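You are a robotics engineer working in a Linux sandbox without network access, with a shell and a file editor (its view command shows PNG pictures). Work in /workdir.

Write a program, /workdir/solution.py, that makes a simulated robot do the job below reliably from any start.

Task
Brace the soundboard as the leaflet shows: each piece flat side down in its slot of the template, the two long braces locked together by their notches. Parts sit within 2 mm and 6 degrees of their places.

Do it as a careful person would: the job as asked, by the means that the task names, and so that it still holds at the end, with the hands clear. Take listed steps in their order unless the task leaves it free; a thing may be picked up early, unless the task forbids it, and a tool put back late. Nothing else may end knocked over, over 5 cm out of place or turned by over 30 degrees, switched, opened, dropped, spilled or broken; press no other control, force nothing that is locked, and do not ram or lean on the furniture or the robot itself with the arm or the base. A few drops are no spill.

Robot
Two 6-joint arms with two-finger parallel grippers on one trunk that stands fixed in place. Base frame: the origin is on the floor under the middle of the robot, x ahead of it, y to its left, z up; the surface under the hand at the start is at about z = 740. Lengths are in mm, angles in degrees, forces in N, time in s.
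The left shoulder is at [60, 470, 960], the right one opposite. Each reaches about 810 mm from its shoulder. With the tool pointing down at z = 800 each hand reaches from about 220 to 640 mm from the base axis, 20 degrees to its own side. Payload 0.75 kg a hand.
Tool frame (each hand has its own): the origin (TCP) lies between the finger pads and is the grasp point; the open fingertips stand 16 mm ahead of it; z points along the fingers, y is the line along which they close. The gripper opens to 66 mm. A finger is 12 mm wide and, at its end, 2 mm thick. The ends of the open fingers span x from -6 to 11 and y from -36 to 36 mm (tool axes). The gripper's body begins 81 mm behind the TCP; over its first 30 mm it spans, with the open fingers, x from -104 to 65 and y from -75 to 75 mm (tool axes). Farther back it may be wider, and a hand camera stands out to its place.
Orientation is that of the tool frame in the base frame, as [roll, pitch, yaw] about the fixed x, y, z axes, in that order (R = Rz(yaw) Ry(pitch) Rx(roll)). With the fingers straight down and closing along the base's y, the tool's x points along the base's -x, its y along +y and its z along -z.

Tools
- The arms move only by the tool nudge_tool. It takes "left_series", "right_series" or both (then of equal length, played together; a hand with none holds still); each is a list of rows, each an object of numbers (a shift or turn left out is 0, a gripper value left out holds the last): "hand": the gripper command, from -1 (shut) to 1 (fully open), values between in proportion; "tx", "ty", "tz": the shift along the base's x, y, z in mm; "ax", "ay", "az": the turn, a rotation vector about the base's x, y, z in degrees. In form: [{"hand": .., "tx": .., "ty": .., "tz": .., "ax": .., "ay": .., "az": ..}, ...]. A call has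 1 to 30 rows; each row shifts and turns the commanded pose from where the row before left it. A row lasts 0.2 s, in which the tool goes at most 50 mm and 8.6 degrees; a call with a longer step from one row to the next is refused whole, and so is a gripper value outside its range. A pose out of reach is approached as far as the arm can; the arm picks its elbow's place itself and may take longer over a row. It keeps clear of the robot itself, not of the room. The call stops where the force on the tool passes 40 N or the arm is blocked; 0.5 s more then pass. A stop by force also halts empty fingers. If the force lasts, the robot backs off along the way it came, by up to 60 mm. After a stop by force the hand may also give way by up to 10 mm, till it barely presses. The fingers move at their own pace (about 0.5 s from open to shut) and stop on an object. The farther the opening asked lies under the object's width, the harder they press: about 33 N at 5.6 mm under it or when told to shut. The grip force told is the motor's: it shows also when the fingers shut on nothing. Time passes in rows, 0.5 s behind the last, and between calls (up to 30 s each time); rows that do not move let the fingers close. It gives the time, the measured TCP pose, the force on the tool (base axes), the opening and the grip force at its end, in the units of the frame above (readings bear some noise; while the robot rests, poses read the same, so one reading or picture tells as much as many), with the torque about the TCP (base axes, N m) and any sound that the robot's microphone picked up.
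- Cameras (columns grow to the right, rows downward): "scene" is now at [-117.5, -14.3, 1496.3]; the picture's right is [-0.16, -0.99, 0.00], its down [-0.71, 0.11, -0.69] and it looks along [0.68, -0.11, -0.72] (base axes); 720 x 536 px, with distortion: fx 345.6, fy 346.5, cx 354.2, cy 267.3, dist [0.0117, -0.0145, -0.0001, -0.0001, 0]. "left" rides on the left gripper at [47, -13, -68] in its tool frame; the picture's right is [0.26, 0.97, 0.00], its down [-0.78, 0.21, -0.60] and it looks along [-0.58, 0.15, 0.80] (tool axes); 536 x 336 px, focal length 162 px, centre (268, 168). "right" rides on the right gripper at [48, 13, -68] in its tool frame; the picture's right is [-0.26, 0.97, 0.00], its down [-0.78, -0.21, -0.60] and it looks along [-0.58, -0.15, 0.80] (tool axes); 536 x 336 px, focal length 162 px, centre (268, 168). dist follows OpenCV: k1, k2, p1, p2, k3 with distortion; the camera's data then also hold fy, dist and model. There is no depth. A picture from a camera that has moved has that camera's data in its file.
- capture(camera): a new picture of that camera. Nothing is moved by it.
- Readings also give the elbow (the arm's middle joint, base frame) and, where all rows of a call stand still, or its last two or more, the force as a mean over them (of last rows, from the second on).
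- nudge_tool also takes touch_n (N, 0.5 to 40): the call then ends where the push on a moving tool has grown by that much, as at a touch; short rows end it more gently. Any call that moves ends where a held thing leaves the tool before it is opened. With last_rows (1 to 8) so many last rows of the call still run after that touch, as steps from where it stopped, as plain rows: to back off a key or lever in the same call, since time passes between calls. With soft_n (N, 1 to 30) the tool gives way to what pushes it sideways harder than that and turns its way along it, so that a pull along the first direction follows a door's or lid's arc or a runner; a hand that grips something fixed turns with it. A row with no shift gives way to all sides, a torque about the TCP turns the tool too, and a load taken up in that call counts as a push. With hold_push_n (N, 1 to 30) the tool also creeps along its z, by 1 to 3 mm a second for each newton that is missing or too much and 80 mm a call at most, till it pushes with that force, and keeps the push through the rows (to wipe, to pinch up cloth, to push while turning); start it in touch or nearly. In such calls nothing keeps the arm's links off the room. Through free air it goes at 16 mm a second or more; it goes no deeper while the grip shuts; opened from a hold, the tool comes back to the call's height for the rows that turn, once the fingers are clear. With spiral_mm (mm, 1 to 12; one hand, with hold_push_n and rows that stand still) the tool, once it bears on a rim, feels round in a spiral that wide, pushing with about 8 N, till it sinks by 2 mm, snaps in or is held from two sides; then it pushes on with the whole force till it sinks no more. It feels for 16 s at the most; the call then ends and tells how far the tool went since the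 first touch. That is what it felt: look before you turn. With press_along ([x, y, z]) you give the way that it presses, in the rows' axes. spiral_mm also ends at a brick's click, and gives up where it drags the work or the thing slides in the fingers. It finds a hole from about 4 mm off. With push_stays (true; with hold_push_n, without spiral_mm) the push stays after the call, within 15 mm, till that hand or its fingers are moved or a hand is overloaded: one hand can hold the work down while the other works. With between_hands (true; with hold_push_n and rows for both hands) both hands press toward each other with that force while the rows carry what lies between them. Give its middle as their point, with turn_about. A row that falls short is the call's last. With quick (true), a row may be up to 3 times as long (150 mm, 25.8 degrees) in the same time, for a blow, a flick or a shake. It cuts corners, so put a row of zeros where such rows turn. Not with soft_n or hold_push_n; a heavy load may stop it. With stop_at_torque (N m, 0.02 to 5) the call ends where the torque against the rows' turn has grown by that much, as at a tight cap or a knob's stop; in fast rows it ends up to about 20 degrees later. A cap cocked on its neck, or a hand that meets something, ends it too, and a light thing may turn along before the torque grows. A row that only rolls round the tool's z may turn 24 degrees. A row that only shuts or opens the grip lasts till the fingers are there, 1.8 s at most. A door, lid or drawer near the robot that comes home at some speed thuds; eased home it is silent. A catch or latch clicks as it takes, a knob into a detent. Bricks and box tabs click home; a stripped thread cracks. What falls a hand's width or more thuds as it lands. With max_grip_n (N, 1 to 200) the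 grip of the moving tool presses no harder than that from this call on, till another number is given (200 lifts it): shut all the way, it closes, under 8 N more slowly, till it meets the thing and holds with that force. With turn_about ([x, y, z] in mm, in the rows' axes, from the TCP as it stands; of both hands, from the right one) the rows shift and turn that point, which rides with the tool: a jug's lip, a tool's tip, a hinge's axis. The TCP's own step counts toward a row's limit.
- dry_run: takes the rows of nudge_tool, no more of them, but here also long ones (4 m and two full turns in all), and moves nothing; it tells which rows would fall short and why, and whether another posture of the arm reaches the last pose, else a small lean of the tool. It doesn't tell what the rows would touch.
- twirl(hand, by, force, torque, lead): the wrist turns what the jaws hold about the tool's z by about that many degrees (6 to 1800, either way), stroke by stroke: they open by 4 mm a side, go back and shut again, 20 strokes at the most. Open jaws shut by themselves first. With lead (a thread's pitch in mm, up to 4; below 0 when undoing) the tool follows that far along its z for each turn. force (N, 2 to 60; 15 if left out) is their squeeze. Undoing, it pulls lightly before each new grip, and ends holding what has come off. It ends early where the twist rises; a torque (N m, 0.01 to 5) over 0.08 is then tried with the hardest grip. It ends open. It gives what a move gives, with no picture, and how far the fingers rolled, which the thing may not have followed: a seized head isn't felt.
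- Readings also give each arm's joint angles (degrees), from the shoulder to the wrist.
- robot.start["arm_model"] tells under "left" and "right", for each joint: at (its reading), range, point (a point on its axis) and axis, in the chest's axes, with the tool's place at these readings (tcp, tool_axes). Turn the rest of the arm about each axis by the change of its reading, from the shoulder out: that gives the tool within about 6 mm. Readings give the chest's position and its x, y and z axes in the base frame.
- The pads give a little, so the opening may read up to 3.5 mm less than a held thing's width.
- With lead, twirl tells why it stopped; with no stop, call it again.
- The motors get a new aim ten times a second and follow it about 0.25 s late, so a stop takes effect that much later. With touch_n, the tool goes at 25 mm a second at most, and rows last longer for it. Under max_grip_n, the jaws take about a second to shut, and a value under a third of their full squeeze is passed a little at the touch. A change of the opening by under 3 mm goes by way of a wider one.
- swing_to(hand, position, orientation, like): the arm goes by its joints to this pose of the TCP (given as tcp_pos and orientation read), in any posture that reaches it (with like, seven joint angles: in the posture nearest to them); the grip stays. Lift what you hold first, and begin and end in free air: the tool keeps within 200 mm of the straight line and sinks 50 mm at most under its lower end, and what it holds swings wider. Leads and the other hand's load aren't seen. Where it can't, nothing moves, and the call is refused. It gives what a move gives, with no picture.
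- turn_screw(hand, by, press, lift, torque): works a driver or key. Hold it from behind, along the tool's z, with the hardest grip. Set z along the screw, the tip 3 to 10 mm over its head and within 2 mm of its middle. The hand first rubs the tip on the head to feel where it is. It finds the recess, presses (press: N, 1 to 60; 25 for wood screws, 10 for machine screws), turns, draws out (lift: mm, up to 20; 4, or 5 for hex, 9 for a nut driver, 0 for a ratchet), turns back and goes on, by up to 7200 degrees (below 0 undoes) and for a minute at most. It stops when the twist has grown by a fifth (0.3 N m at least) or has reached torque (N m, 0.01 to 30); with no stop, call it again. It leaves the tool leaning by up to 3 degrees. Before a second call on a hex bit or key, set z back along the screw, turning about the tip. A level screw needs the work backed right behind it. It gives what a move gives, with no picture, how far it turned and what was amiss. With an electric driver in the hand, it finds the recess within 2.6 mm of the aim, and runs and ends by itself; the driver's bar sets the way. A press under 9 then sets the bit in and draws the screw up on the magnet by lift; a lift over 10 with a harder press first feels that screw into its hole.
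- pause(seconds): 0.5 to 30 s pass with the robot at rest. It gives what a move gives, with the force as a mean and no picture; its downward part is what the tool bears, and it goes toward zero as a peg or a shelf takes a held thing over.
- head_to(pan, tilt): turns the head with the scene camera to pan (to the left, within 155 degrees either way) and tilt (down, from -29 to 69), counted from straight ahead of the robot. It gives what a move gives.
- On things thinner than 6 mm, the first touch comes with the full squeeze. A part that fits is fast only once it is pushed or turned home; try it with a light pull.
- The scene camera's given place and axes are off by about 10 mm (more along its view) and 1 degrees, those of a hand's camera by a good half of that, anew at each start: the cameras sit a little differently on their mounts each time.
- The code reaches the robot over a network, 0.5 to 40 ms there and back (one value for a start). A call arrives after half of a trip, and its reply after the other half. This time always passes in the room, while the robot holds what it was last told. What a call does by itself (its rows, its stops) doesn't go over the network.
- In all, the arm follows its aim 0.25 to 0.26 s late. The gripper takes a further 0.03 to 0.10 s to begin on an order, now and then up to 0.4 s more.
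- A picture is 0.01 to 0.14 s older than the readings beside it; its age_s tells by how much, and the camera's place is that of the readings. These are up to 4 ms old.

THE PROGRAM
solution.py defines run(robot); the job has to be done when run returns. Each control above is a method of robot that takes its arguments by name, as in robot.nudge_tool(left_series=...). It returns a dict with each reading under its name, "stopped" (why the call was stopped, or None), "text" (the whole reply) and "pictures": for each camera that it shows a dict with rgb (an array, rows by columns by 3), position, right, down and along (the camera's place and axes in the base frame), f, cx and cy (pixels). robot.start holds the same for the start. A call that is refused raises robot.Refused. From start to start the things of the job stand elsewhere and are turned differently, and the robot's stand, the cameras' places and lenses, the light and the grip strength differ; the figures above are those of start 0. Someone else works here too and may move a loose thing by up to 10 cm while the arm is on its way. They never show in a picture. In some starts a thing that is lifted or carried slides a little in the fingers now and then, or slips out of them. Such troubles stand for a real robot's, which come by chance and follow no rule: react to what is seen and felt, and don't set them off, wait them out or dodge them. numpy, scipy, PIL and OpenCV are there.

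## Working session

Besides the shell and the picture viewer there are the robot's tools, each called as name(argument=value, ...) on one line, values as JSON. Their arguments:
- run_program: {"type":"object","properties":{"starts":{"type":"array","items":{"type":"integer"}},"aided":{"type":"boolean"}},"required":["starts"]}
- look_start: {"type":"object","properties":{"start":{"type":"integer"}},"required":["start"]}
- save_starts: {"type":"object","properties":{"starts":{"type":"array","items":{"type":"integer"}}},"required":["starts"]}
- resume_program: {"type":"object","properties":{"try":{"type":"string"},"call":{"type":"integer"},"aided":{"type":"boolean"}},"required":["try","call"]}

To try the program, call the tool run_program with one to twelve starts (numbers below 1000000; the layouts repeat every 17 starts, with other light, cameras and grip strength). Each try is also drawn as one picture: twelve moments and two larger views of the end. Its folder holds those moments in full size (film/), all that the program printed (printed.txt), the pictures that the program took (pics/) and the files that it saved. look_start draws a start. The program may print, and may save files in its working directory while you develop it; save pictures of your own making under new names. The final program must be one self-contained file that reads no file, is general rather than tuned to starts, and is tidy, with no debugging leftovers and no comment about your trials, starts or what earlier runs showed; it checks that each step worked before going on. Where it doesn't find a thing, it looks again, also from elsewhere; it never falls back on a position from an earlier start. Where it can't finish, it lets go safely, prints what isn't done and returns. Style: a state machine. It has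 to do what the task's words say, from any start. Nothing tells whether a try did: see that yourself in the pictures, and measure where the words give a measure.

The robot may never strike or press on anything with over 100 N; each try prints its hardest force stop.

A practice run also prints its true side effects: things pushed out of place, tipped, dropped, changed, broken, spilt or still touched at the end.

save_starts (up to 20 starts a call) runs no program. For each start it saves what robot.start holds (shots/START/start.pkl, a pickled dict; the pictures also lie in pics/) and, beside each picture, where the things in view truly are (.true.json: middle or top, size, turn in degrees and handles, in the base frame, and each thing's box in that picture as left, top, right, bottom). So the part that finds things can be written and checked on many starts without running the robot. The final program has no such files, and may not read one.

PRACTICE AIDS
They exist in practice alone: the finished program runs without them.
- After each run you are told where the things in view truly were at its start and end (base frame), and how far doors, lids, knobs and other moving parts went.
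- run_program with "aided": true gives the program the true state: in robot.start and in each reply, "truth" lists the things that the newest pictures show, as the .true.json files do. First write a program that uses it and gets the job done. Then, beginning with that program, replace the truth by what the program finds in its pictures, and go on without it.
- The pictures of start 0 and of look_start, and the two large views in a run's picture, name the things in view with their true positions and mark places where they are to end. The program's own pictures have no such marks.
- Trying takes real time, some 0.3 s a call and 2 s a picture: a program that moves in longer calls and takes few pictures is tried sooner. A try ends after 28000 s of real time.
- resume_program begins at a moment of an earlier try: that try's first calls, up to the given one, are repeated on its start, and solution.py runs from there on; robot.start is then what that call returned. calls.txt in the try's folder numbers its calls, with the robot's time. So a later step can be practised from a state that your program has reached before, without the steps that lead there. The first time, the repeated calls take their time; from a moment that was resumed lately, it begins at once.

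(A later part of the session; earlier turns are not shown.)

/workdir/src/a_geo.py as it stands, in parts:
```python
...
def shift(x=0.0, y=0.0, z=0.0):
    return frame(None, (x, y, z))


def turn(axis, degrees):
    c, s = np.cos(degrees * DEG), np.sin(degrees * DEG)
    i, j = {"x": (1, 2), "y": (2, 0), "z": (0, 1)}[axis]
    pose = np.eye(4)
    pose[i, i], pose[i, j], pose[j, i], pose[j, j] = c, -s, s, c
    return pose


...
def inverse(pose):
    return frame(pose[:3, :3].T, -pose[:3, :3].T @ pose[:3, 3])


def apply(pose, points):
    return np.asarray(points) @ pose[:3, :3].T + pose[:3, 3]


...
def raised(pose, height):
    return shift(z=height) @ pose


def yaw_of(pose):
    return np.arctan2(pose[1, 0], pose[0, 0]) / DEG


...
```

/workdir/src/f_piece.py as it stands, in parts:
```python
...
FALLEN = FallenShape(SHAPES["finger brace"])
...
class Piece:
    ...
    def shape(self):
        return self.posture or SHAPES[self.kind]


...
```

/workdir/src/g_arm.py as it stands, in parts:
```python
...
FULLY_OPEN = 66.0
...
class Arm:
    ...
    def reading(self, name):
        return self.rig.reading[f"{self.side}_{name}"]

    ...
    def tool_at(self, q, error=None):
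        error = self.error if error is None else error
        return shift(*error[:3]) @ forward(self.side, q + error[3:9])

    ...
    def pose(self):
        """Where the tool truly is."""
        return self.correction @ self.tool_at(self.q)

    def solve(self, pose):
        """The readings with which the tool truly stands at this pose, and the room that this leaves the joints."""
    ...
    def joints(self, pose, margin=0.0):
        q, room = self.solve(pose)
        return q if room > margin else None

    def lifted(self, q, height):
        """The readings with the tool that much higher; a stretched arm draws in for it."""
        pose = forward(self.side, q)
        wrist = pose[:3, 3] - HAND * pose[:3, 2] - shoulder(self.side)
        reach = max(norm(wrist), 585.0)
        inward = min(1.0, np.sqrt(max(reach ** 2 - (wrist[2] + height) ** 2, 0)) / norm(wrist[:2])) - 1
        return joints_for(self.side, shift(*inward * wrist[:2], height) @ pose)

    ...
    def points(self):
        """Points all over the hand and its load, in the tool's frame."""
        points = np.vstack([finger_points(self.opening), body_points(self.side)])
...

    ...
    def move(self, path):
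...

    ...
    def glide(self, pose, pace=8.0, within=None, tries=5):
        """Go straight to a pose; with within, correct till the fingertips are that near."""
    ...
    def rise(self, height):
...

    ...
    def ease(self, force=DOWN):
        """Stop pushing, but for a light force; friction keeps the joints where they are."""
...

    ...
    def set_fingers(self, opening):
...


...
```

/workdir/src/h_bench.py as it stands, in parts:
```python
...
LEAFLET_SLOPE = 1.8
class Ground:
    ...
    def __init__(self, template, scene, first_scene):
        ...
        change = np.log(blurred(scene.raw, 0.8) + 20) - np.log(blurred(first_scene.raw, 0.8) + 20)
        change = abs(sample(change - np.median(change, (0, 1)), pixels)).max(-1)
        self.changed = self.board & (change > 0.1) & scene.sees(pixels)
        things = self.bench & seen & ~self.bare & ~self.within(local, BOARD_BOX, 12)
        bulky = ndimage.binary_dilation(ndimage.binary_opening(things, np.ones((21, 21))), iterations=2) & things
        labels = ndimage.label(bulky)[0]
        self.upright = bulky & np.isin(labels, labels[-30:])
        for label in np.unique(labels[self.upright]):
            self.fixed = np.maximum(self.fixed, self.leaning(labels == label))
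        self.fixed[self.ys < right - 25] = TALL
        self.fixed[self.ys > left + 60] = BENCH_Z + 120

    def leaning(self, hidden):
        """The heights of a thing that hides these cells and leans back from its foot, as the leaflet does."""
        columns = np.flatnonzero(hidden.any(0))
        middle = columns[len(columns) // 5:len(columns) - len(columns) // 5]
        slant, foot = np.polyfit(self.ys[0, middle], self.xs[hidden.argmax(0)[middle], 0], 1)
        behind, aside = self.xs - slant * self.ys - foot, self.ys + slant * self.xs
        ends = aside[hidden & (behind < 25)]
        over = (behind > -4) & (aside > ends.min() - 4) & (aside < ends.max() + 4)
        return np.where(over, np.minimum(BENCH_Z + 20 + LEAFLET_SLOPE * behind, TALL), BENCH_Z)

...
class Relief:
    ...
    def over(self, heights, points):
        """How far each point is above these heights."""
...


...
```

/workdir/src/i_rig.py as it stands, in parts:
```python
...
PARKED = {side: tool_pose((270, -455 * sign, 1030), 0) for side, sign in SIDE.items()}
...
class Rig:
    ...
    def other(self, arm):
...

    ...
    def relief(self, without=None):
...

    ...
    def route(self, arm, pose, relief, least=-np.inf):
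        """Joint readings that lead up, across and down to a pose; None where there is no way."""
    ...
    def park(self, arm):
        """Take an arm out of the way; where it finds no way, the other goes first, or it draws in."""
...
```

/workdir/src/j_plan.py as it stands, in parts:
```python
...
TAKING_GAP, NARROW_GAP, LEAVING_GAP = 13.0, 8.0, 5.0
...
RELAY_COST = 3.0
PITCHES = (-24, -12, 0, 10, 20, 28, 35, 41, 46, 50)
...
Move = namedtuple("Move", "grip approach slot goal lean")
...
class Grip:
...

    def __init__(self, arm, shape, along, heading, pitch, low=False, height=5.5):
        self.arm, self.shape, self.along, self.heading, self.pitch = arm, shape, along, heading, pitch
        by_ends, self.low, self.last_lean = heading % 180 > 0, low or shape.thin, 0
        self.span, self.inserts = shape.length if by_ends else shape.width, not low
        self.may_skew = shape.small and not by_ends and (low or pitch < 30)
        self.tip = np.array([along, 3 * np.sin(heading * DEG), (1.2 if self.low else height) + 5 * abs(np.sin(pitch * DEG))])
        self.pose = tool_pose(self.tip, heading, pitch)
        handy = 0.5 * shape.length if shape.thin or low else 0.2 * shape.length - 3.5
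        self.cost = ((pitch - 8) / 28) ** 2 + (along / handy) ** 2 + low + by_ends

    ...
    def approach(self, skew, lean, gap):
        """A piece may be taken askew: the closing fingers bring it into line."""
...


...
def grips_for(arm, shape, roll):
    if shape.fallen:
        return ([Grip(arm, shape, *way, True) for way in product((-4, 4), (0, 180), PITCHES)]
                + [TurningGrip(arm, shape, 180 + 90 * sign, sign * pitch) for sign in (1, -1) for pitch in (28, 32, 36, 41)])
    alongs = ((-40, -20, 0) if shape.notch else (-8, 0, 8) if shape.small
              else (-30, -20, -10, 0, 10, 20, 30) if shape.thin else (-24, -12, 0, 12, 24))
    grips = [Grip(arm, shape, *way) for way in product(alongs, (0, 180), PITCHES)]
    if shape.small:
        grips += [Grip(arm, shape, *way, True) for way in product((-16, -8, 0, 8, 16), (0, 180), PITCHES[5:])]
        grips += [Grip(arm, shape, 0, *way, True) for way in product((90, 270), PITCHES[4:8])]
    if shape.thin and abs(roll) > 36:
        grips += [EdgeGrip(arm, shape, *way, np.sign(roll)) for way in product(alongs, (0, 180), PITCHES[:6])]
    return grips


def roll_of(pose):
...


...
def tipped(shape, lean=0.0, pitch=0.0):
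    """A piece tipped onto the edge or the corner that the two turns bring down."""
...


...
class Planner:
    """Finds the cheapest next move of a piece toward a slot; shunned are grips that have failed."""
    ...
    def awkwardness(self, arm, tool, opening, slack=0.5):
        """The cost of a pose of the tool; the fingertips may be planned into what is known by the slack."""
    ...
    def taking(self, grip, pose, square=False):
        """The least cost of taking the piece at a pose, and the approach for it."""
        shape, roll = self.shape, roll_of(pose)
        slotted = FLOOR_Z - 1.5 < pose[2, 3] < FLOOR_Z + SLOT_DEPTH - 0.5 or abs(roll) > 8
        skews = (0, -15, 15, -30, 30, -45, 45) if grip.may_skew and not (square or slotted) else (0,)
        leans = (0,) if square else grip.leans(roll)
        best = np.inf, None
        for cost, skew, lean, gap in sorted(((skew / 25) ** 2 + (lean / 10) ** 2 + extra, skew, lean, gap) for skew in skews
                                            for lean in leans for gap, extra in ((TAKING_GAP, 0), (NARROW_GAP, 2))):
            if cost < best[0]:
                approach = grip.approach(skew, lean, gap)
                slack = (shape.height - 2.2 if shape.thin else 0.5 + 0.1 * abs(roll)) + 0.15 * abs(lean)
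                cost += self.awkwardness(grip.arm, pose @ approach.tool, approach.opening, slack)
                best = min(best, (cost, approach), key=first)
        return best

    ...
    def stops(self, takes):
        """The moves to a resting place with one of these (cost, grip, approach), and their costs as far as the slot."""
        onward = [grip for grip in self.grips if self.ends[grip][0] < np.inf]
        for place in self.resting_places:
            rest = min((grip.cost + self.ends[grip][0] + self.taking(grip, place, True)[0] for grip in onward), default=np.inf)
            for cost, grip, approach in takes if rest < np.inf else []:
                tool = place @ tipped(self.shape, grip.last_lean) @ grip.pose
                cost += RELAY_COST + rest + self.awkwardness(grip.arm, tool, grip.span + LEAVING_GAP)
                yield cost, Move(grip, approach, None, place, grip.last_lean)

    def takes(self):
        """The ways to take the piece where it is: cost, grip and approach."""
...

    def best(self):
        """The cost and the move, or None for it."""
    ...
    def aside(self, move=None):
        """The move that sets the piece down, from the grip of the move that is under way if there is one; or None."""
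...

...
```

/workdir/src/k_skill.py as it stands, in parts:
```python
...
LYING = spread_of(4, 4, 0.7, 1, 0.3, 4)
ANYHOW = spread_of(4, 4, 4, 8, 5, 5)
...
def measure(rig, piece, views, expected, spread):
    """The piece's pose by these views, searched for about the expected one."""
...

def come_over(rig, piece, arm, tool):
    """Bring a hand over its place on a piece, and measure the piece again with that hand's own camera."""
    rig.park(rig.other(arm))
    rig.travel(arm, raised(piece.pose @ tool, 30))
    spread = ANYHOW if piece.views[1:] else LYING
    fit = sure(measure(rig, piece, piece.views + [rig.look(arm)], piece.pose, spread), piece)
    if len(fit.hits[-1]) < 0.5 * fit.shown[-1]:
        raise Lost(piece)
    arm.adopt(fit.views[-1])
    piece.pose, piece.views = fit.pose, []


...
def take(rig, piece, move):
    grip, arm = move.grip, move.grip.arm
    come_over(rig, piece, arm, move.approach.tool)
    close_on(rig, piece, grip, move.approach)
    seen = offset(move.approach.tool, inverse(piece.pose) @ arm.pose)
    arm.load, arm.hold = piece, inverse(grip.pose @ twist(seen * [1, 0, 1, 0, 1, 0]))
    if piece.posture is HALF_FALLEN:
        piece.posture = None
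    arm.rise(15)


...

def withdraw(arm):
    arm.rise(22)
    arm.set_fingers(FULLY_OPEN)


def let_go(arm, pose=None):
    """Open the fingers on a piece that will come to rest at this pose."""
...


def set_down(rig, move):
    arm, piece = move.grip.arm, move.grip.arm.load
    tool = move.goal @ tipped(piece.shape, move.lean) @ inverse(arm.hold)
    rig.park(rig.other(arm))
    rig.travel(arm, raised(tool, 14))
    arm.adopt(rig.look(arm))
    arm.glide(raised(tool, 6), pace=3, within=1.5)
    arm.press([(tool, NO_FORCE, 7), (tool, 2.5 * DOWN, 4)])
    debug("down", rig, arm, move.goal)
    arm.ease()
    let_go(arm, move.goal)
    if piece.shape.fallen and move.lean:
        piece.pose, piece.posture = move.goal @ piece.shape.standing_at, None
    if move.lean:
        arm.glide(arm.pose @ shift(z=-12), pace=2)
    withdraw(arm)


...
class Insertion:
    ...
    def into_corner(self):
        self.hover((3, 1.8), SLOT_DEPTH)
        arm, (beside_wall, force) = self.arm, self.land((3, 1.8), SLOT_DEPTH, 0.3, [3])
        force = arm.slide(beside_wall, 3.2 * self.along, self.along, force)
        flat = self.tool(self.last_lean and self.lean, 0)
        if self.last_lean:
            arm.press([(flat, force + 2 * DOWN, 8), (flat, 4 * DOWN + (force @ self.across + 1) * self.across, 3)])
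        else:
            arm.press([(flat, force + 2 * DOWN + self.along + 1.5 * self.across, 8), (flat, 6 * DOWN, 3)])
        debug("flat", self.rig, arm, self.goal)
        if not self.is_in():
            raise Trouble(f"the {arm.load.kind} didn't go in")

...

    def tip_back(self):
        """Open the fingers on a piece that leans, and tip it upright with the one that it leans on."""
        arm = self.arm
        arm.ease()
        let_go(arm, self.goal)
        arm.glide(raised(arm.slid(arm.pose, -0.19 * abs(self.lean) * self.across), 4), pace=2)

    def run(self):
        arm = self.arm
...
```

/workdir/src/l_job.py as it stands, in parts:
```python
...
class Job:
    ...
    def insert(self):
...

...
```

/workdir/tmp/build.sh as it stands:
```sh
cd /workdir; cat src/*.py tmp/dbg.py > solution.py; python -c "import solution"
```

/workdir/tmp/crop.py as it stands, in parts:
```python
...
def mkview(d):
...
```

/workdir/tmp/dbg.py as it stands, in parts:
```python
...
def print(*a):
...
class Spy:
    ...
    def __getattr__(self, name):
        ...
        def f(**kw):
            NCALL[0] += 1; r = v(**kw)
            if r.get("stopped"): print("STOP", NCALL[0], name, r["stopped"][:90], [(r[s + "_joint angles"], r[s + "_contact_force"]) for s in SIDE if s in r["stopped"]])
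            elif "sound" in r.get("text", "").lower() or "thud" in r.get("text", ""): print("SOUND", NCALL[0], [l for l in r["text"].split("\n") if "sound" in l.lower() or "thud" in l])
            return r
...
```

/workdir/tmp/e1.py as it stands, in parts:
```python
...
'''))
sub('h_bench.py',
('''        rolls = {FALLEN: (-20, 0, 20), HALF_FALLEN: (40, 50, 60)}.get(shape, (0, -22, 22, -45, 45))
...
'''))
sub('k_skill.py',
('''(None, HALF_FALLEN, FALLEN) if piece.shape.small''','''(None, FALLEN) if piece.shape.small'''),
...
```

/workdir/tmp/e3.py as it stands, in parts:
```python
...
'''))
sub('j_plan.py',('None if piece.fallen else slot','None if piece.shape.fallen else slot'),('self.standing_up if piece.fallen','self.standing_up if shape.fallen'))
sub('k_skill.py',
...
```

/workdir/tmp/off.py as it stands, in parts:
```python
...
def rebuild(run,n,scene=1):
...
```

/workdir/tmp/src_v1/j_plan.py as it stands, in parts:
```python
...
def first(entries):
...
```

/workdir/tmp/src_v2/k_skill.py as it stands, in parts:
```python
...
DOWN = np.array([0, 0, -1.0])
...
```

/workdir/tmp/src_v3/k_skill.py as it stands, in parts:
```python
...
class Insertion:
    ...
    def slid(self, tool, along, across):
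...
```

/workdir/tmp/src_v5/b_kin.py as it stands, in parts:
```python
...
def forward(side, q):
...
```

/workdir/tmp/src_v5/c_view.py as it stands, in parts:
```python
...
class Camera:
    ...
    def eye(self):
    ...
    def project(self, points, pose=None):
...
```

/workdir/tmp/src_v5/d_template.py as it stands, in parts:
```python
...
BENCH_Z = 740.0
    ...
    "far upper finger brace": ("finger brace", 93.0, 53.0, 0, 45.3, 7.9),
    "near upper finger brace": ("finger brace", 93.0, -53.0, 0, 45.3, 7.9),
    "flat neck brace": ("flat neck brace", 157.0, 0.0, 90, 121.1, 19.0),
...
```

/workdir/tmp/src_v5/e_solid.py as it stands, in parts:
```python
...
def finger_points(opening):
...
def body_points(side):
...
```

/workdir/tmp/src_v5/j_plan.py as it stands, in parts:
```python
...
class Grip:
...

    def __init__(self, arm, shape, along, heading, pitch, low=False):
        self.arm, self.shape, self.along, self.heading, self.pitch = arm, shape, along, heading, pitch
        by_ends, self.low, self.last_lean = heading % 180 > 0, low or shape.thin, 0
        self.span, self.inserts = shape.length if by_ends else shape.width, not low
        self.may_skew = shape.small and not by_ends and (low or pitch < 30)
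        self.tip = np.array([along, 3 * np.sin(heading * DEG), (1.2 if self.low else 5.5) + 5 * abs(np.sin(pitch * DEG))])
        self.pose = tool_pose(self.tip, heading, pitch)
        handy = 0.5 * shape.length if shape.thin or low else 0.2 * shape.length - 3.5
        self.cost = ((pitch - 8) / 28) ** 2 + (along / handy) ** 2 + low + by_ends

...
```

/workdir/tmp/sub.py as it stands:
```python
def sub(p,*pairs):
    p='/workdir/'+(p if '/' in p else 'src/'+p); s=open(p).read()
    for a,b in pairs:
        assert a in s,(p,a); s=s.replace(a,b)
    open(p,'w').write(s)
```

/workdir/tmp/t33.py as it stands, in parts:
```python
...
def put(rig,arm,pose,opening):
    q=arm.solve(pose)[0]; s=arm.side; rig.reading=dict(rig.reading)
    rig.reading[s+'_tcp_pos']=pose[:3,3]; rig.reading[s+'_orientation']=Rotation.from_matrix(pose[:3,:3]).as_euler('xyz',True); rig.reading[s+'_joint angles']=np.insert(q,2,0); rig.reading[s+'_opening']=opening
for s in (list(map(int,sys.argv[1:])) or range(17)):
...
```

```bash
cd /workdir/tmp; cat > t42.py <<'E'
from off import *
for run in sys.argv[1:]:
    rig,piece,e=rebuild(run,1,1)
    vs=[mkview(d) for d in e['views']]
    piece.pose=measure(rig,piece,vs,piece.pose,LYING).pose
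    print(run,piece.pose[:3,3],yaw_of(piece.pose),'T',rig.template.pose[:3,3])
    for carve in (0,1):
        if carve: rig.ground.carve(vs[0])
        pl=Planner(rig,piece,'far lower finger brace'); tk=pl.takes()
        print(' takes',len(tk),sorted([(round(c,1),g.heading,g.pitch,g.along,g.low) for c,g,a in tk])[:6]); print(pl.best()[0])
    arm=rig.arms[1]; rel=pl.relief
    for g in pl.grips:
        if g.arm is arm and g.heading%180:
            ap=g.approach(0,0,NARROW_GAP); tool=piece.pose@ap.tool
            print('  ',g.heading,g.pitch,'room %.1f'%arm.solve(tool)[1],'fing %.1f'%rel.over(rel.known,apply(tool,finger_points(ap.opening))).min(),'body %.1f'%rel.over(rel.near,apply(tool,body_points('right'))).min())
    G=rig.ground; im=np.uint8(np.clip((rel.likely-740)*4,0,255)); im=cv2.cvtColor(im[::-1,::-1].copy(),cv2.COLOR_GRAY2BGR); im=im[:300,330:720]
    sc=np.uint8(rig.scene.raw[...,::-1]); p=rig.scene.project(piece.pose[:3,3]).astype(int); c=cv2.resize(sc[p[1]-90:p[1]+60,p[0]-110:p[0]+85],None,fx=4,fy=4,interpolation=cv2.INTER_CUBIC)
    cv2.imwrite('v.png',np.hstack([cv2.resize(im,None,fx=2,fy=2,interpolation=0),c]))
E
python t42.py 021_start2 021_start121
```

```text
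021_start2 [ 759.4  -403.09  740.11] 113.68080384136368 T [ 484.77 -111.66  755.  ]
 takes 8 [(np.float64(14.2), 0, 28, 0, False), (np.float64(14.5), 0, 20, 0, False), (np.float64(14.8), 0, 28, 8, False), (np.float64(15.1), 0, 10, 0, False), (np.float64(15.6), 0, 20, 8, False), (np.float64(17.0), 180, 28, 0, False)]
15.178802735955795
 takes 8 [(np.float64(14.2), 0, 28, 0, False), (np.float64(14.5), 0, 20, 0, False), (np.float64(14.8), 0, 28, 8, False), (np.float64(15.1), 0, 10, 0, False), (np.float64(15.6), 0, 20, 8, False), (np.float64(17.0), 180, 28, 0, False)]
15.178802735955795
   90 20 room -inf fing -131.2 body -264.4
   90 28 room -inf fing -148.1 body -290.3
   90 35 room -inf fing -161.5 body -311.4
   90 41 room -inf fing -174.5 body -327.3
   270 20 room -inf fing -90.1 body -141.8
   270 28 room -inf fing -82.1 body -89.9
   270 35 room -0.5 fing -78.3 body -54.9
   270 41 room 8.2 fing -55.0 body -19.9
021_start121 [ 771.95 -423.73  740.19] 112.8187175555876 T [ 501.75 -130.17  755.  ]
 takes 8 [(np.float64(17.4), 0, -24, -8, False), (np.float64(18.2), 0, 28, 0, False), (np.float64(18.3), 180, 28, 0, False), (np.float64(19.8), 0, 28, 8, False), (np.float64(20.1), 0, 20, 0, False), (np.float64(20.5), 0, 20, 8, False)]
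18.321053632102593
 takes 8 [(np.float64(17.4), 0, -24, -8, False), (np.float64(18.2), 0, 28, 0, False), (np.float64(18.3), 180, 28, 0, False), (np.float64(19.8), 0, 28, 8, False), (np.float64(20.1), 0, 20, 0, False), (np.float64(20.5), 0, 20, 8, False)]
18.321053632102593
   90 20 room -inf fing -122.2 body -256.1
   90 28 room -inf fing -139.6 body -286.0
   90 35 room -inf fing -153.1 body -306.9
   90 41 room -inf fing -165.9 body -322.9
   270 20 room -inf fing -81.2 body -124.1
   270 28 room -inf fing -73.0 body -81.4
   270 35 room -15.6 fing -69.3 body -46.0
   270 41 room 0.4 fing -65.5 body -11.3
```

View /workdir/tmp/v.png

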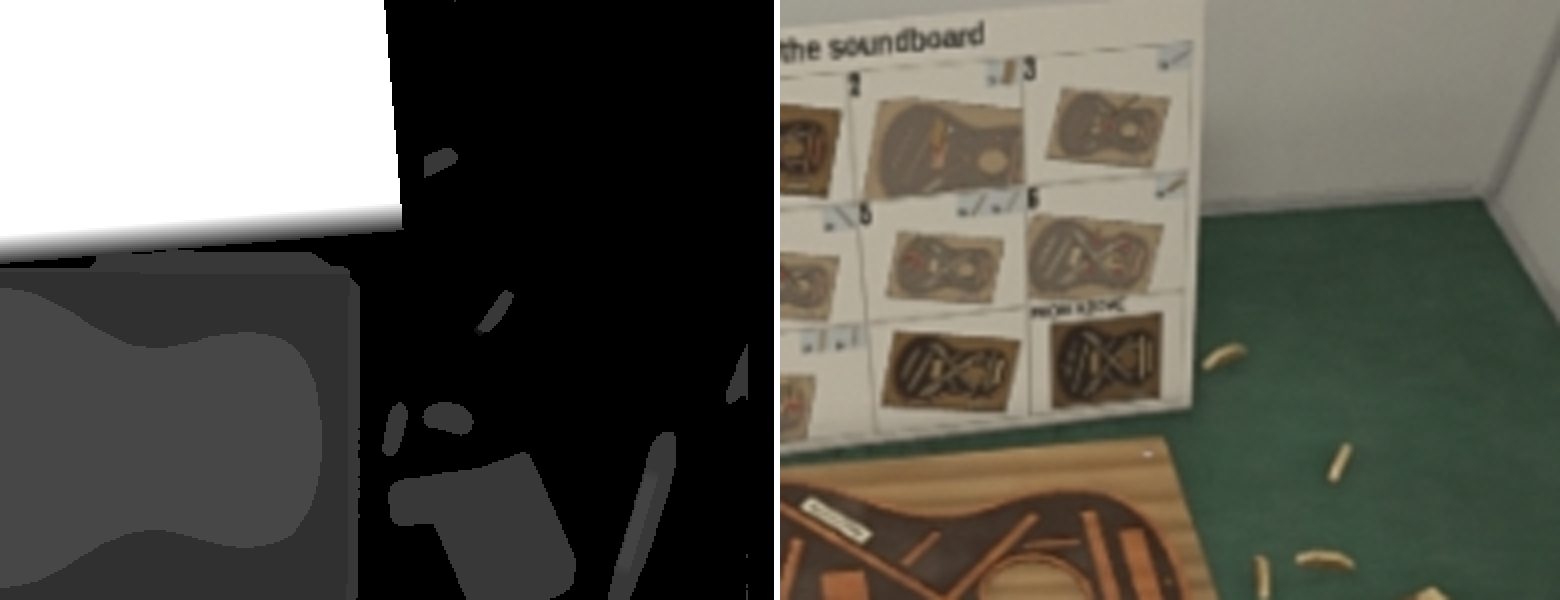

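```bash
cd /workdir/tmp; cat > e2.py <<'E'
from sub import sub
sub('h_bench.py',('(aside > ends.min() - 4) & (aside < ends.max() + 4)','(aside > ends.min() + 2) & (aside < ends.max() - 2)'))
sub('j_plan.py',('product((90, 270), PITCHES[4:8])','product((90, 270), PITCHES[4:])'))
E
python e2.py; python t42.py 021_start2 021_start121 | grep -v "^   90" | sed 's/np.float64//g'
cat > t43.py <<'E'
from off import *
for a in sys.argv[1:]:
    run,n=a.split(':'); rig,piece,e=rebuild(run,int(n),-1)
    vs=[mkview(d) for d in e['views']]; piece.posture=FALLEN
    f=measure(rig,piece,vs,piece.pose,ANYHOW); piece.pose=f.pose
    up=f.pose@inverse(FALLEN.as_upright); print(a,f.pose[:3,3],'yaw %.0f roll %.0f'%(yaw_of(f.pose),roll_of(f.pose)),'upright z',up[:3,2],'share',f.share)
    pl=Planner(rig,piece,'far lower finger brace'); rel=pl.relief; print(len(pl.takes()),pl.best()[0])
    for g in pl.grips:
        if g.arm.side=='right' and (g.heading%180 or (g.pitch in (0,20) and g.along==4)):
            ap=g.approach(0,0,NARROW_GAP); tool=piece.pose@ap.tool
            print('  ',g.heading,g.pitch,'room %.1f'%g.arm.solve(tool)[1],'fing %.1f'%rel.over(rel.known,apply(tool,finger_points(ap.opening))).min(),'body %.1f'%rel.over(rel.near,apply(tool,body_points('right'))).min())
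E
python t43.py 021_start14:19 021_start48:19
```

```text
021_start2 [ 759.4  -403.09  740.11] 113.68080384136368 T [ 484.77 -111.66  755.  ]
 takes 12 [((14.1), 0, 28, 0, False), ((14.3), 180, 20, 0, False), ((14.4), 0, 20, 0, False), ((14.8), 0, 28, 8, False), ((14.8), 180, 28, -8, False), ((15.1), 0, 10, 0, False)]
15.118274170365813
 takes 12 [((14.1), 0, 28, 0, False), ((14.3), 180, 20, 0, False), ((14.4), 0, 20, 0, False), ((14.8), 0, 28, 8, False), ((14.8), 180, 28, -8, False), ((15.1), 0, 10, 0, False)]
15.118274170365813
   270 20 room -inf fing -73.0 body -132.1
   270 28 room -inf fing -48.4 body -84.0
   270 35 room -0.5 fing -18.0 body -48.8
   270 41 room 8.2 fing -12.2 body -19.9
   270 46 room 12.0 fing -6.6 body 7.6
   270 50 room 11.2 fing 1.4 body 1.0
021_start121 [ 771.95 -423.73  740.19] 112.8187175555876 T [ 501.75 -130.17  755.  ]
 takes 10 [((8.5), 270, 46, 0, True), ((14.5), 0, -24, 0, False), ((16.1), 180, 28, -8, False), ((16.8), 0, -24, -8, False), ((18.1), 180, 28, 0, False), ((18.2), 0, 28, 0, False)]
15.487978923378185
 takes 10 [((8.4), 270, 46, 0, True), ((14.5), 0, -24, 0, False), ((16.1), 180, 28, -8, False), ((16.8), 0, -24, -8, False), ((18.1), 180, 28, 0, False), ((18.2), 0, 28, 0, False)]
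15.487978923378185
   270 20 room -inf fing -64.3 body -124.1
   270 28 room -inf fing -56.5 body -76.0
   270 35 room -15.6 fing -29.5 body -40.6
   270 41 room 0.4 fing -23.1 body -11.3
   270 46 room 5.7 fing 1.4 body 7.7
   270 50 room 8.0 fing -18.2 body 1.1
021_start14:19 [624.46 -58.9  756.92] yaw -46 roll 30 upright z [0.62 0.61 0.5 ] share 0.9885057471264368
0 inf
   0 0 room 5.2 fing -5.8 body 46.0
   0 20 room 5.9 fing -5.7 body 33.0
   180 0 room 6.0 fing -5.8 body 43.6
   180 20 room -inf fing -5.7 body 25.1
   270 28 room -inf fing 0.1 body 74.4
   270 32 room -inf fing 0.4 body 70.2
   270 36 room -inf fing 0.3 body 65.5
   270 41 room -inf fing 0.2 body 59.2
   90 -28 room -inf fing 0.1 body 69.4
   90 -32 room -inf fing 0.4 body 73.7
   90 -36 room -inf fing 0.3 body 77.5
   90 -41 room -inf fing 0.1 body 77.1
021_start48:19 [632.35 -47.65 756.6 ] yaw -46 roll 28 upright z [0.63 0.62 0.46] share 1.0
0 inf
   0 0 room -inf fing -5.6 body 50.9
   0 20 room -inf fing -5.5 body 37.3
   180 0 room -inf fing -5.6 body 46.8
   180 20 room -inf fing -5.4 body 28.0
   270 28 room -inf fing -0.1 body 71.3
   270 32 room -inf fing -0.1 body 66.8
   270 36 room -inf fing -0.2 body 61.9
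   270 41 room -inf fing -0.3 body 55.3
   90 -28 room -inf fing -0.1 body 71.8
   90 -32 room -inf fing -0.1 body 75.8
   90 -36 room -inf fing -0.2 body 79.3
   90 -41 room -inf fing -0.4 body 70.9
```

```bash
cd /workdir/tmp; cat > t44.py <<'E'
from off import *
ims=[]
for run in sys.argv[1:]:
    rig,piece,e=rebuild(run,1,1)
    vs=[mkview(d) for d in e['views']]
    f=measure(rig,piece,vs,piece.pose,LYING); piece.pose=f.pose; v=f.views[0]
    G=rig.ground; m=(G.fixed>759)&(G.fixed<900)&(G.xs>600)&(G.ys>-500)&(G.ys<0)
    # edge cells
    pts=[]
    for i in np.flatnonzero(m.any(1)):
        j=np.flatnonzero(m[i])[0]; pts.append([G.xs[i,j],G.ys[i,j],G.fixed[i,j]-20])
    pts=np.array(pts); print(run,'piece',piece.pose[:3,3],'edge',pts[[3,20,35]],'eye',v.eye)
    im=cv2.resize(np.uint8(v.raw[...,::-1]),None,fx=1.5,fy=1.5,interpolation=cv2.INTER_CUBIC)
    for p in v.project(pts)*1.5: cv2.circle(im,(int(p[0]),int(p[1])),1,(255,0,0),-1)
    for p in v.project(pts+[0,10,0])*1.5: cv2.circle(im,(int(p[0]),int(p[1])),1,(0,0,255),-1)
    ims.append(im)
cv2.imwrite('v.png',np.hstack(ims))
E
python t44.py 021_start2 021_start121
```

```text
021_start2 piece [ 759.4  -403.09  740.11] edge [[ 684.77 -155.66  739.07]
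 [ 718.77 -363.66  781.54]
 [ 748.77 -361.66  835.72]] eye [ 607.44 -352.42  938.35]
021_start121 piece [ 771.95 -423.73  740.19] edge [[ 687.75  -80.17  739.02]
 [ 721.75 -386.17  754.49]
 [ 751.75 -384.17  808.79]] eye [ 620.44 -367.16  938.11]
```

View /workdir/tmp/v.png

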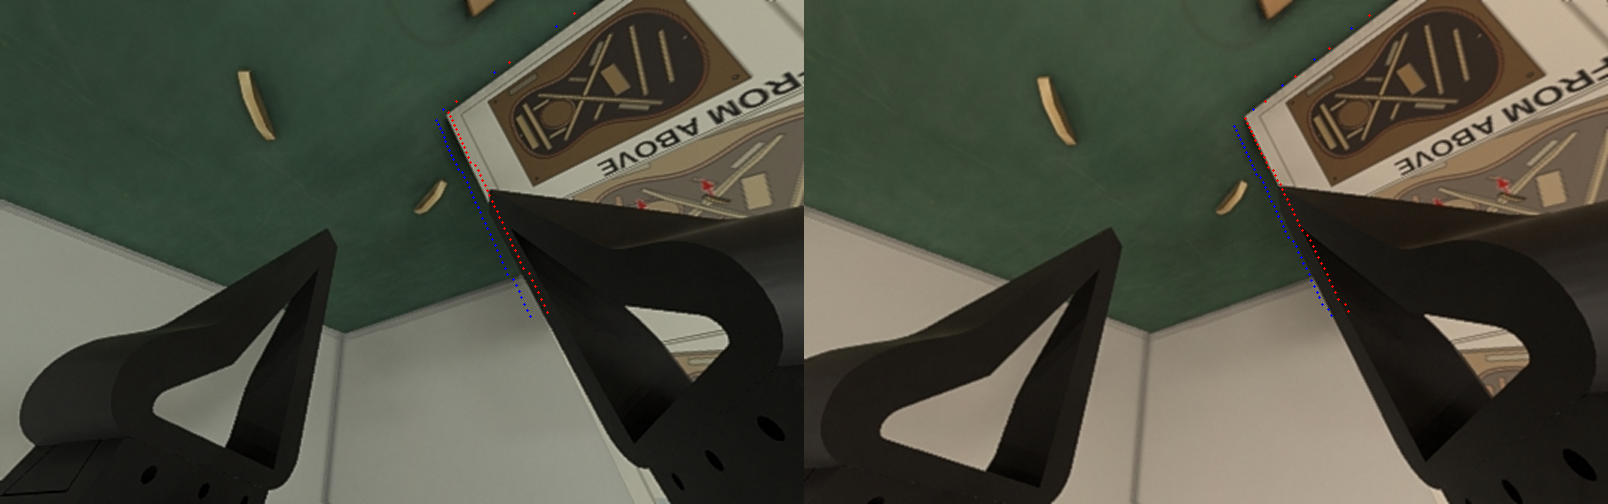

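```bash
cd /workdir/tmp; cat > e3.py <<'E'
from sub import sub
sub('h_bench.py',('self.leaning(labels == label))','self.leaning(labels == label, scene.eye))'),
('''    def leaning(self, hidden):
        """The heights of a thing that hides these cells and leans back from its foot, as the leaflet does."""''',
'''    def leaning(self, hidden, eye):
        """The heights of a thing that hides these cells from the eye and leans back from its foot, as the leaflet does."""'''),
('''        ends = aside[hidden & (behind < 25)]
        over = (behind > -4) & (aside > ends.min() + 2) & (aside < ends.max() - 2)
''','''        nearer = behind / (self.xs - eye[0] + (eye[2] - BENCH_Z) / LEAFLET_SLOPE)
        ends = (aside - nearer * (aside - eye[1] - slant * eye[0]))[hidden & (behind < 25)]
        over = (behind > -4) & (aside > ends.min()) & (aside < ends.max())
'''))
sub('k_skill.py',
('''    def tip_back(self):
        """Open the fingers on a piece that leans, and tip it upright with the one that it leans on."""
        arm = self.arm
        arm.ease()
        let_go(arm, self.goal)
        arm.glide(raised(arm.slid(arm.pose, -0.19 * abs(self.lean) * self.across), 4), pace=2)

''',''),
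('''        if self.last_lean:
            self.tip_back()
        else:
            arm.ease()
            let_go(arm, self.goal)
        withdraw(arm)
''','''        arm.ease(DOWN + 3 * bool(self.last_lean) * self.across)
        let_go(arm, self.goal)
        withdraw(arm, self.last_lean)
'''),
('''def withdraw(arm):
    arm.rise(22)''','''def withdraw(arm, lean=0):
    """Take the hand off a piece; fingers that lean go out along themselves first."""
    if lean:
        arm.glide(arm.pose @ shift(z=-12), pace=2)
    arm.rise(22)'''),
('''    if move.lean:
        arm.glide(arm.pose @ shift(z=-12), pace=2)
    withdraw(arm)
''','''    withdraw(arm, move.lean)
'''),
('''def come_over(rig, piece, arm, tool):
    """Bring a hand over its place on a piece, and measure the piece again with that hand's own camera."""
    rig.park(rig.other(arm))
''','''def come_over(rig, piece, arm, tool, opening=FULLY_OPEN):
    """Bring a hand over its place on a piece, and measure the piece again with that hand's own camera."""
    rig.park(rig.other(arm))
    if opening < arm.opening - 3:
        arm.set_fingers(opening)
'''),
('''come_over(rig, piece, arm, move.approach.tool)''','''come_over(rig, piece, arm, move.approach.tool, move.approach.opening if grip.by_ends else FULLY_OPEN)'''))
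sub('j_plan.py',
('''        by_ends, self.low, self.last_lean = heading % 180 > 0, low or shape.thin, 0
        self.span, self.inserts = shape.length if by_ends else shape.width, not low
        self.may_skew = shape.small and not by_ends and (low or pitch < 30)''','''        self.by_ends, self.low, self.last_lean = heading % 180 > 0, low or shape.thin, 0
        self.span, self.inserts = shape.length if self.by_ends else shape.width, not low
        self.may_skew = shape.small and not self.by_ends and (low or pitch < 30)'''),
('+ low + by_ends','+ low + self.by_ends'),
('low=False, height=5.5):','low=False):'),('(1.2 if self.low else height)','(1.2 if self.low else 5.5)'))
E
python e3.py; python t42.py 021_start2 021_start121 | grep -v "^   90" | sed 's/np.float64//g'; python t44.py 021_start2 021_start121
```

```text
021_start2 [ 759.4  -403.09  740.11] 113.68080384136368 T [ 484.77 -111.66  755.  ]
 takes 15 [((4.7), 270, 41, 0, True), ((5.5), 270, 46, 0, True), ((13.9), 180, 28, 0, False), ((14.1), 0, 28, 0, False), ((14.3), 180, 20, 0, False), ((14.4), 0, 20, 0, False)]
14.88512333203734
 takes 15 [((4.7), 270, 41, 0, True), ((5.4), 270, 46, 0, True), ((13.9), 180, 28, 0, False), ((14.1), 0, 28, 0, False), ((14.3), 180, 20, 0, False), ((14.4), 0, 20, 0, False)]
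14.88512333203734
   270 20 room -inf fing -55.8 body -132.1
   270 28 room -inf fing -27.8 body -84.0
   270 35 room -0.5 fing -2.1 body -48.8
   270 41 room 8.2 fing 1.4 body 15.7
   270 46 room 12.0 fing 1.4 body 7.6
   270 50 room 11.2 fing 1.4 body 1.0
021_start121 [ 771.95 -423.73  740.19] 112.8187175555876 T [ 501.75 -130.17  755.  ]
 takes 13 [((6.0), 270, 46, 0, True), ((13.3), 180, 28, 0, False), ((14.5), 0, -24, 0, False), ((15.9), 180, 28, -8, False), ((16.8), 0, -24, -8, False), ((18.2), 0, 28, 0, False)]
14.293362027362669
 takes 13 [((6.0), 270, 46, 0, True), ((13.3), 180, 28, 0, False), ((14.5), 0, -24, 0, False), ((15.9), 180, 28, -8, False), ((16.8), 0, -24, -8, False), ((18.2), 0, 28, 0, False)]
14.293362027362669
   270 20 room -inf fing -47.4 body -124.1
   270 28 room -inf fing -39.9 body -76.0
   270 35 room -15.6 fing -9.4 body -40.6
   270 41 room 0.4 fing 1.4 body 15.9
   270 46 room 5.7 fing 1.4 body 7.7
   270 50 room 8.0 fing 1.4 body 1.1
021_start2 piece [ 759.4  -403.09  740.11] edge [[ 684.77 -155.66  739.07]
 [ 718.77 -357.66  782.08]
 [ 748.77 -357.66  836.08]] eye [ 607.44 -352.42  938.35]
021_start121 piece [ 771.95 -423.73  740.19] edge [[ 687.75  -80.17  739.02]
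 [ 721.75 -382.17  755.09]
 [ 751.75 -380.17  809.39]] eye [ 620.44 -367.16  938.11]
```

```bash
cd /workdir/tmp; python - <<'E'
from sub import sub
sub('j_plan.py',('''sorted(((skew / 25) ** 2 + (lean / 10) ** 2 + extra, skew''','''sorted(((abs(skew) / 25 + abs(lean) / 10) ** 2 + extra, skew'''))
E
cat > t45.py <<'E'
from off import *
for run in sys.argv[1:]:
    rig,piece,e=rebuild(run,1,1)
    vs=[mkview(d) for d in e['views']]
    piece.pose=measure(rig,piece,vs,piece.pose,LYING).pose
    for slot in ('far lower finger brace','near upper finger brace'):
        c,m=Planner(rig,piece,slot).best(); g=m.grip; print(run,'%.1f'%c,g.arm.side,g.heading,g.pitch,m.approach.opening,m.slot,m.goal[:3,3],yaw_of(m.goal))
    arm=g.arm
    def put(arm,q):
        rig.reading=dict(rig.reading); P=forward(arm.side,q); rig.reading[arm.side+'_tcp_pos']=P[:3,3]; rig.reading[arm.side+'_orientation']=Rotation.from_matrix(P[:3,:3]).as_euler('xyz',True); rig.reading[arm.side+'_joint angles']=np.insert(q,2,0)
    for a in rig.arms: put(a,a.joints(PARKED[a.side]))
    rig.reading['right_opening']=m.approach.opening
    rel=rig.relief(); tool=raised(piece.pose@m.approach.tool,30)
    path=rig.route(arm,tool,rel); print(' path',path and len(path))
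    if path:
        for q in path[::3]+path[-1:]:
            P=arm.tool_at(q); print('  ',P[:3,3].round(),'known %.0f near %.0f'%(rel.over(rel.known,apply(P,arm.points())).min(),rel.over(rel.near,apply(P,arm.points())).min()))
    put(arm,arm.lifted(arm.joints(piece.pose@m.approach.tool),15)); rig.reading['right_opening']=43
    rel=rig.relief(piece); path=rig.route(arm,raised(m.goal@g.pose,14),rel); print(' carry',path and len(path))
    if path:
        for q in path[::4]+path[-1:]:
            P=arm.tool_at(q); print('  ',P[:3,3].round(),'known %.0f near %.0f'%(rel.over(rel.known,apply(P,arm.points())).min(),rel.over(rel.near,apply(P,arm.points())).min()))
E
python t45.py 021_start2 021_start121
```

```text
021_start2 22.3 right 180 28 31 far lower finger brace [ 543.74 -100.48  755.  ] 135.17730455301702
021_start2 21.7 right 180 28 31 near upper finger brace [ 432.06 -204.83  755.  ] -89.82269544698296
 path 34
   [ 273. -455. 1047.] known 290 near 276
   [ 285. -454. 1047.] known 290 near 276
   [ 325. -450. 1046.] known 288 near 274
   [ 406. -441. 1036.] known 276 near 262
   [ 520. -430. 1000.] known 239 near 225
   [ 629. -418.  936.] known 173 near 173
   [ 702. -411.  869.] known 105 near 105
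   [ 736. -408.  844.] known 79 near 49
   [ 748. -407.  842.] known 77 near 26
   [ 750. -407.  833.] known 68 near 14
   [ 750. -407.  806.] known 40 near -13
   [ 750. -407.  792.] known 27 near -27
   [ 750. -407.  792.] known 27 near -27
 carry 55
   [ 750. -407.  779.] known -4 near -57
   [ 750. -407.  817.] known 34 near -20
   [ 750. -407.  854.] known 72 near 18
   [ 747. -407.  860.] known 85 near 28
   [ 736. -408.  861.] known 92 near 46
   [ 717. -394.  866.] known 90 near 21
   [ 685. -363.  844.] known 67 near 48
   [ 638. -325.  804.] known 38 near 38
   [ 579. -286.  799.] known 25 near 25
   [ 519. -255.  799.] known 21 near 21
   [ 468. -235.  801.] known 24 near 24
   [ 432. -224.  804.] known 27 near 27
   [ 419. -217.  804.] known 27 near 27
   [ 432. -210.  797.] known 20 near 20
   [ 432. -210.  793.] known 17 near 17
021_start121 21.7 right 180 28 31 far lower finger brace [ 560.83 -119.57  755.  ] 134.60331596028453
021_start121 21.1 right 180 28 31 near upper finger brace [ 448.11 -222.8   755.  ] -90.39668403971545
 path 34
   [ 273. -455. 1047.] known 290 near 290
   [ 285. -454. 1048.] known 290 near 290
   [ 322. -451. 1048.] known 290 near 276
   [ 398. -444. 1041.] known 282 near 268
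   [ 509. -436. 1012.] known 244 near 237
   [ 622. -429.  953.] known 191 near 191
   [ 702. -426.  884.] known 120 near 120
   [ 743. -426.  842.] known 78 near 50
   [ 758. -427.  835.] known 70 near 31
   [ 763. -427.  829.] known 64 near 18
   [ 763. -427.  807.] known 41 near -4
   [ 763. -427.  792.] known 27 near -18
   [ 763. -427.  792.] known 27 near -18
 carry 55
   [ 763. -427.  779.] known -4 near -52
   [ 763. -427.  814.] known 31 near -17
   [ 763. -427.  850.] known 66 near 18
   [ 760. -427.  855.] known 75 near 27
   [ 751. -428.  857.] known 89 near 47
   [ 732. -414.  866.] known 75 near 20
   [ 701. -382.  843.] known 67 near 47
   [ 655. -343.  805.] known 39 near 27
   [ 596. -304.  800.] known 26 near 26
   [ 535. -273.  800.] known 22 near 22
   [ 482. -252.  803.] known 25 near 25
   [ 446. -241.  805.] known 28 near 28
   [ 434. -234.  804.] known 28 near 28
   [ 448. -228.  797.] known 20 near 20
   [ 448. -228.  793.] known 17 near 17
```

```bash
cd /workdir/tmp; python - <<'E'
from sub import sub
sub('j_plan.py',('''            for cost, grip, approach in takes if rest < np.inf else []:
                tool = place @ tipped(self.shape, grip.last_lean) @ grip.pose
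                cost += RELAY_COST + rest + self.awkwardness(grip.arm, tool, grip.span + LEAVING_GAP)
                yield cost, Move(grip, approach, None, place, grip.last_lean)
''','''            for (cost, grip, approach), yaw in product(takes if rest < np.inf else [], range(0, 360, self.shape.yaws)):
                goal = place @ turn("z", yaw)
                tool = goal @ tipped(self.shape, grip.last_lean) @ grip.pose
                cost += RELAY_COST + rest + self.awkwardness(grip.arm, tool, grip.span + LEAVING_GAP)
                yield cost, Move(grip, approach, None, goal, grip.last_lean)
'''))
E
python t45.py 021_start2 021_start121
```

```text
021_start2 9.4 right 270 41 57 None [364.28  47.97 757.8 ] 90.17730455301704
021_start2 8.9 right 270 41 57 None [364.28  47.97 757.8 ] 90.17730455301704
 path 41
   [ 273. -455. 1047.] known 290 near 276
   [ 285. -453. 1048.] known 290 near 276
   [ 320. -445. 1048.] known 289 near 275
   [ 395. -431. 1041.] known 281 near 267
   [ 503. -414. 1012.] known 250 near 236
   [ 614. -402.  954.] known 192 near 192
   [ 694. -399.  907.] known 146 near 123
   [ 734. -402.  898.] known 139 near 42
   [ 750. -404.  886.] known 125 near 20
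   [ 754. -405.  875.] known 117 near 22
   [ 754. -405.  862.] known 104 near 9
   [ 754. -405.  833.] known 75 near -20
   [ 754. -405.  804.] known 45 near -50
   [ 754. -405.  791.] known 33 near -62
   [ 754. -405.  789.] known 31 near -64
 carry 53
   [ 754. -405.  777.] known 18 near -37
   [ 754. -405.  817.] known 59 near 3
   [ 754. -405.  834.] known 75 near 20
   [ 748. -406.  833.] known 75 near 50
   [ 734. -397.  878.] known 115 near 37
   [ 707. -327.  879.] known 46 near 28
   [ 655. -236.  829.] known 60 near 54
   [ 582. -147.  797.] known 22 near 20
   [502. -75. 800.] known 22 near 22
   [430. -23. 807.] known 28 near 28
   [375.  11. 820.] known 42 near 42
   [352.  32. 817.] known 41 near 41
   [357.  45. 801.] known 25 near 25
   [358.  48. 791.] known 15 near 15
   [358.  48. 791.] known 15 near 15
021_start121 11.3 right 270 46 57 None [382.86  30.66 757.8 ] 89.60331596028455
021_start121 10.7 right 270 46 57 None [382.86  30.66 757.8 ] 89.60331596028455
 path 40
   [ 273. -455. 1047.] known 290 near 290
   [ 285. -452. 1048.] known 290 near 290
   [ 322. -443. 1048.] known 289 near 275
   [ 398. -428. 1040.] known 279 near 265
   [ 509. -410. 1012.] known 238 near 235
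   [ 624. -403.  954.] known 191 near 191
   [ 705. -408.  906.] known 145 near 133
   [ 746. -418.  899.] known 114 near 51
   [ 761. -424.  880.] known 122 near 27
   [ 765. -426.  867.] known 110 near 26
   [ 765. -426.  854.] known 96 near 12
   [ 765. -426.  823.] known 66 near -18
   [ 765. -426.  797.] known 40 near -44
   [ 765. -426.  789.] known 31 near -52
   [ 765. -426.  789.] known 31 near -52
 carry 56
   [ 765. -426.  776.] known 19 near -26
   [ 765. -426.  814.] known 57 near 12
   [ 764. -427.  824.] known 66 near 25
   [ 758. -427.  833.] known 75 near 45
   [ 743. -411.  875.] known 88 near 23
   [ 717. -342.  867.] known 46 near 26
   [ 669. -258.  822.] known 54 near 47
   [ 602. -178.  799.] known 26 near 20
   [ 530. -113.  798.] known 21 near 21
   [465. -63. 805.] known 26 near 26
   [413. -25. 810.] known 32 near 32
   [375.   1. 822.] known 46 near 46
   [371.  19. 810.] known 34 near 34
   [375.  29. 798.] known 22 near 22
   [376.  31. 791.] known 15 near 15
```

```bash
cd /workdir; bash tmp/build.sh; cp -r src tmp/src_v6
```

```text
(no output)
```

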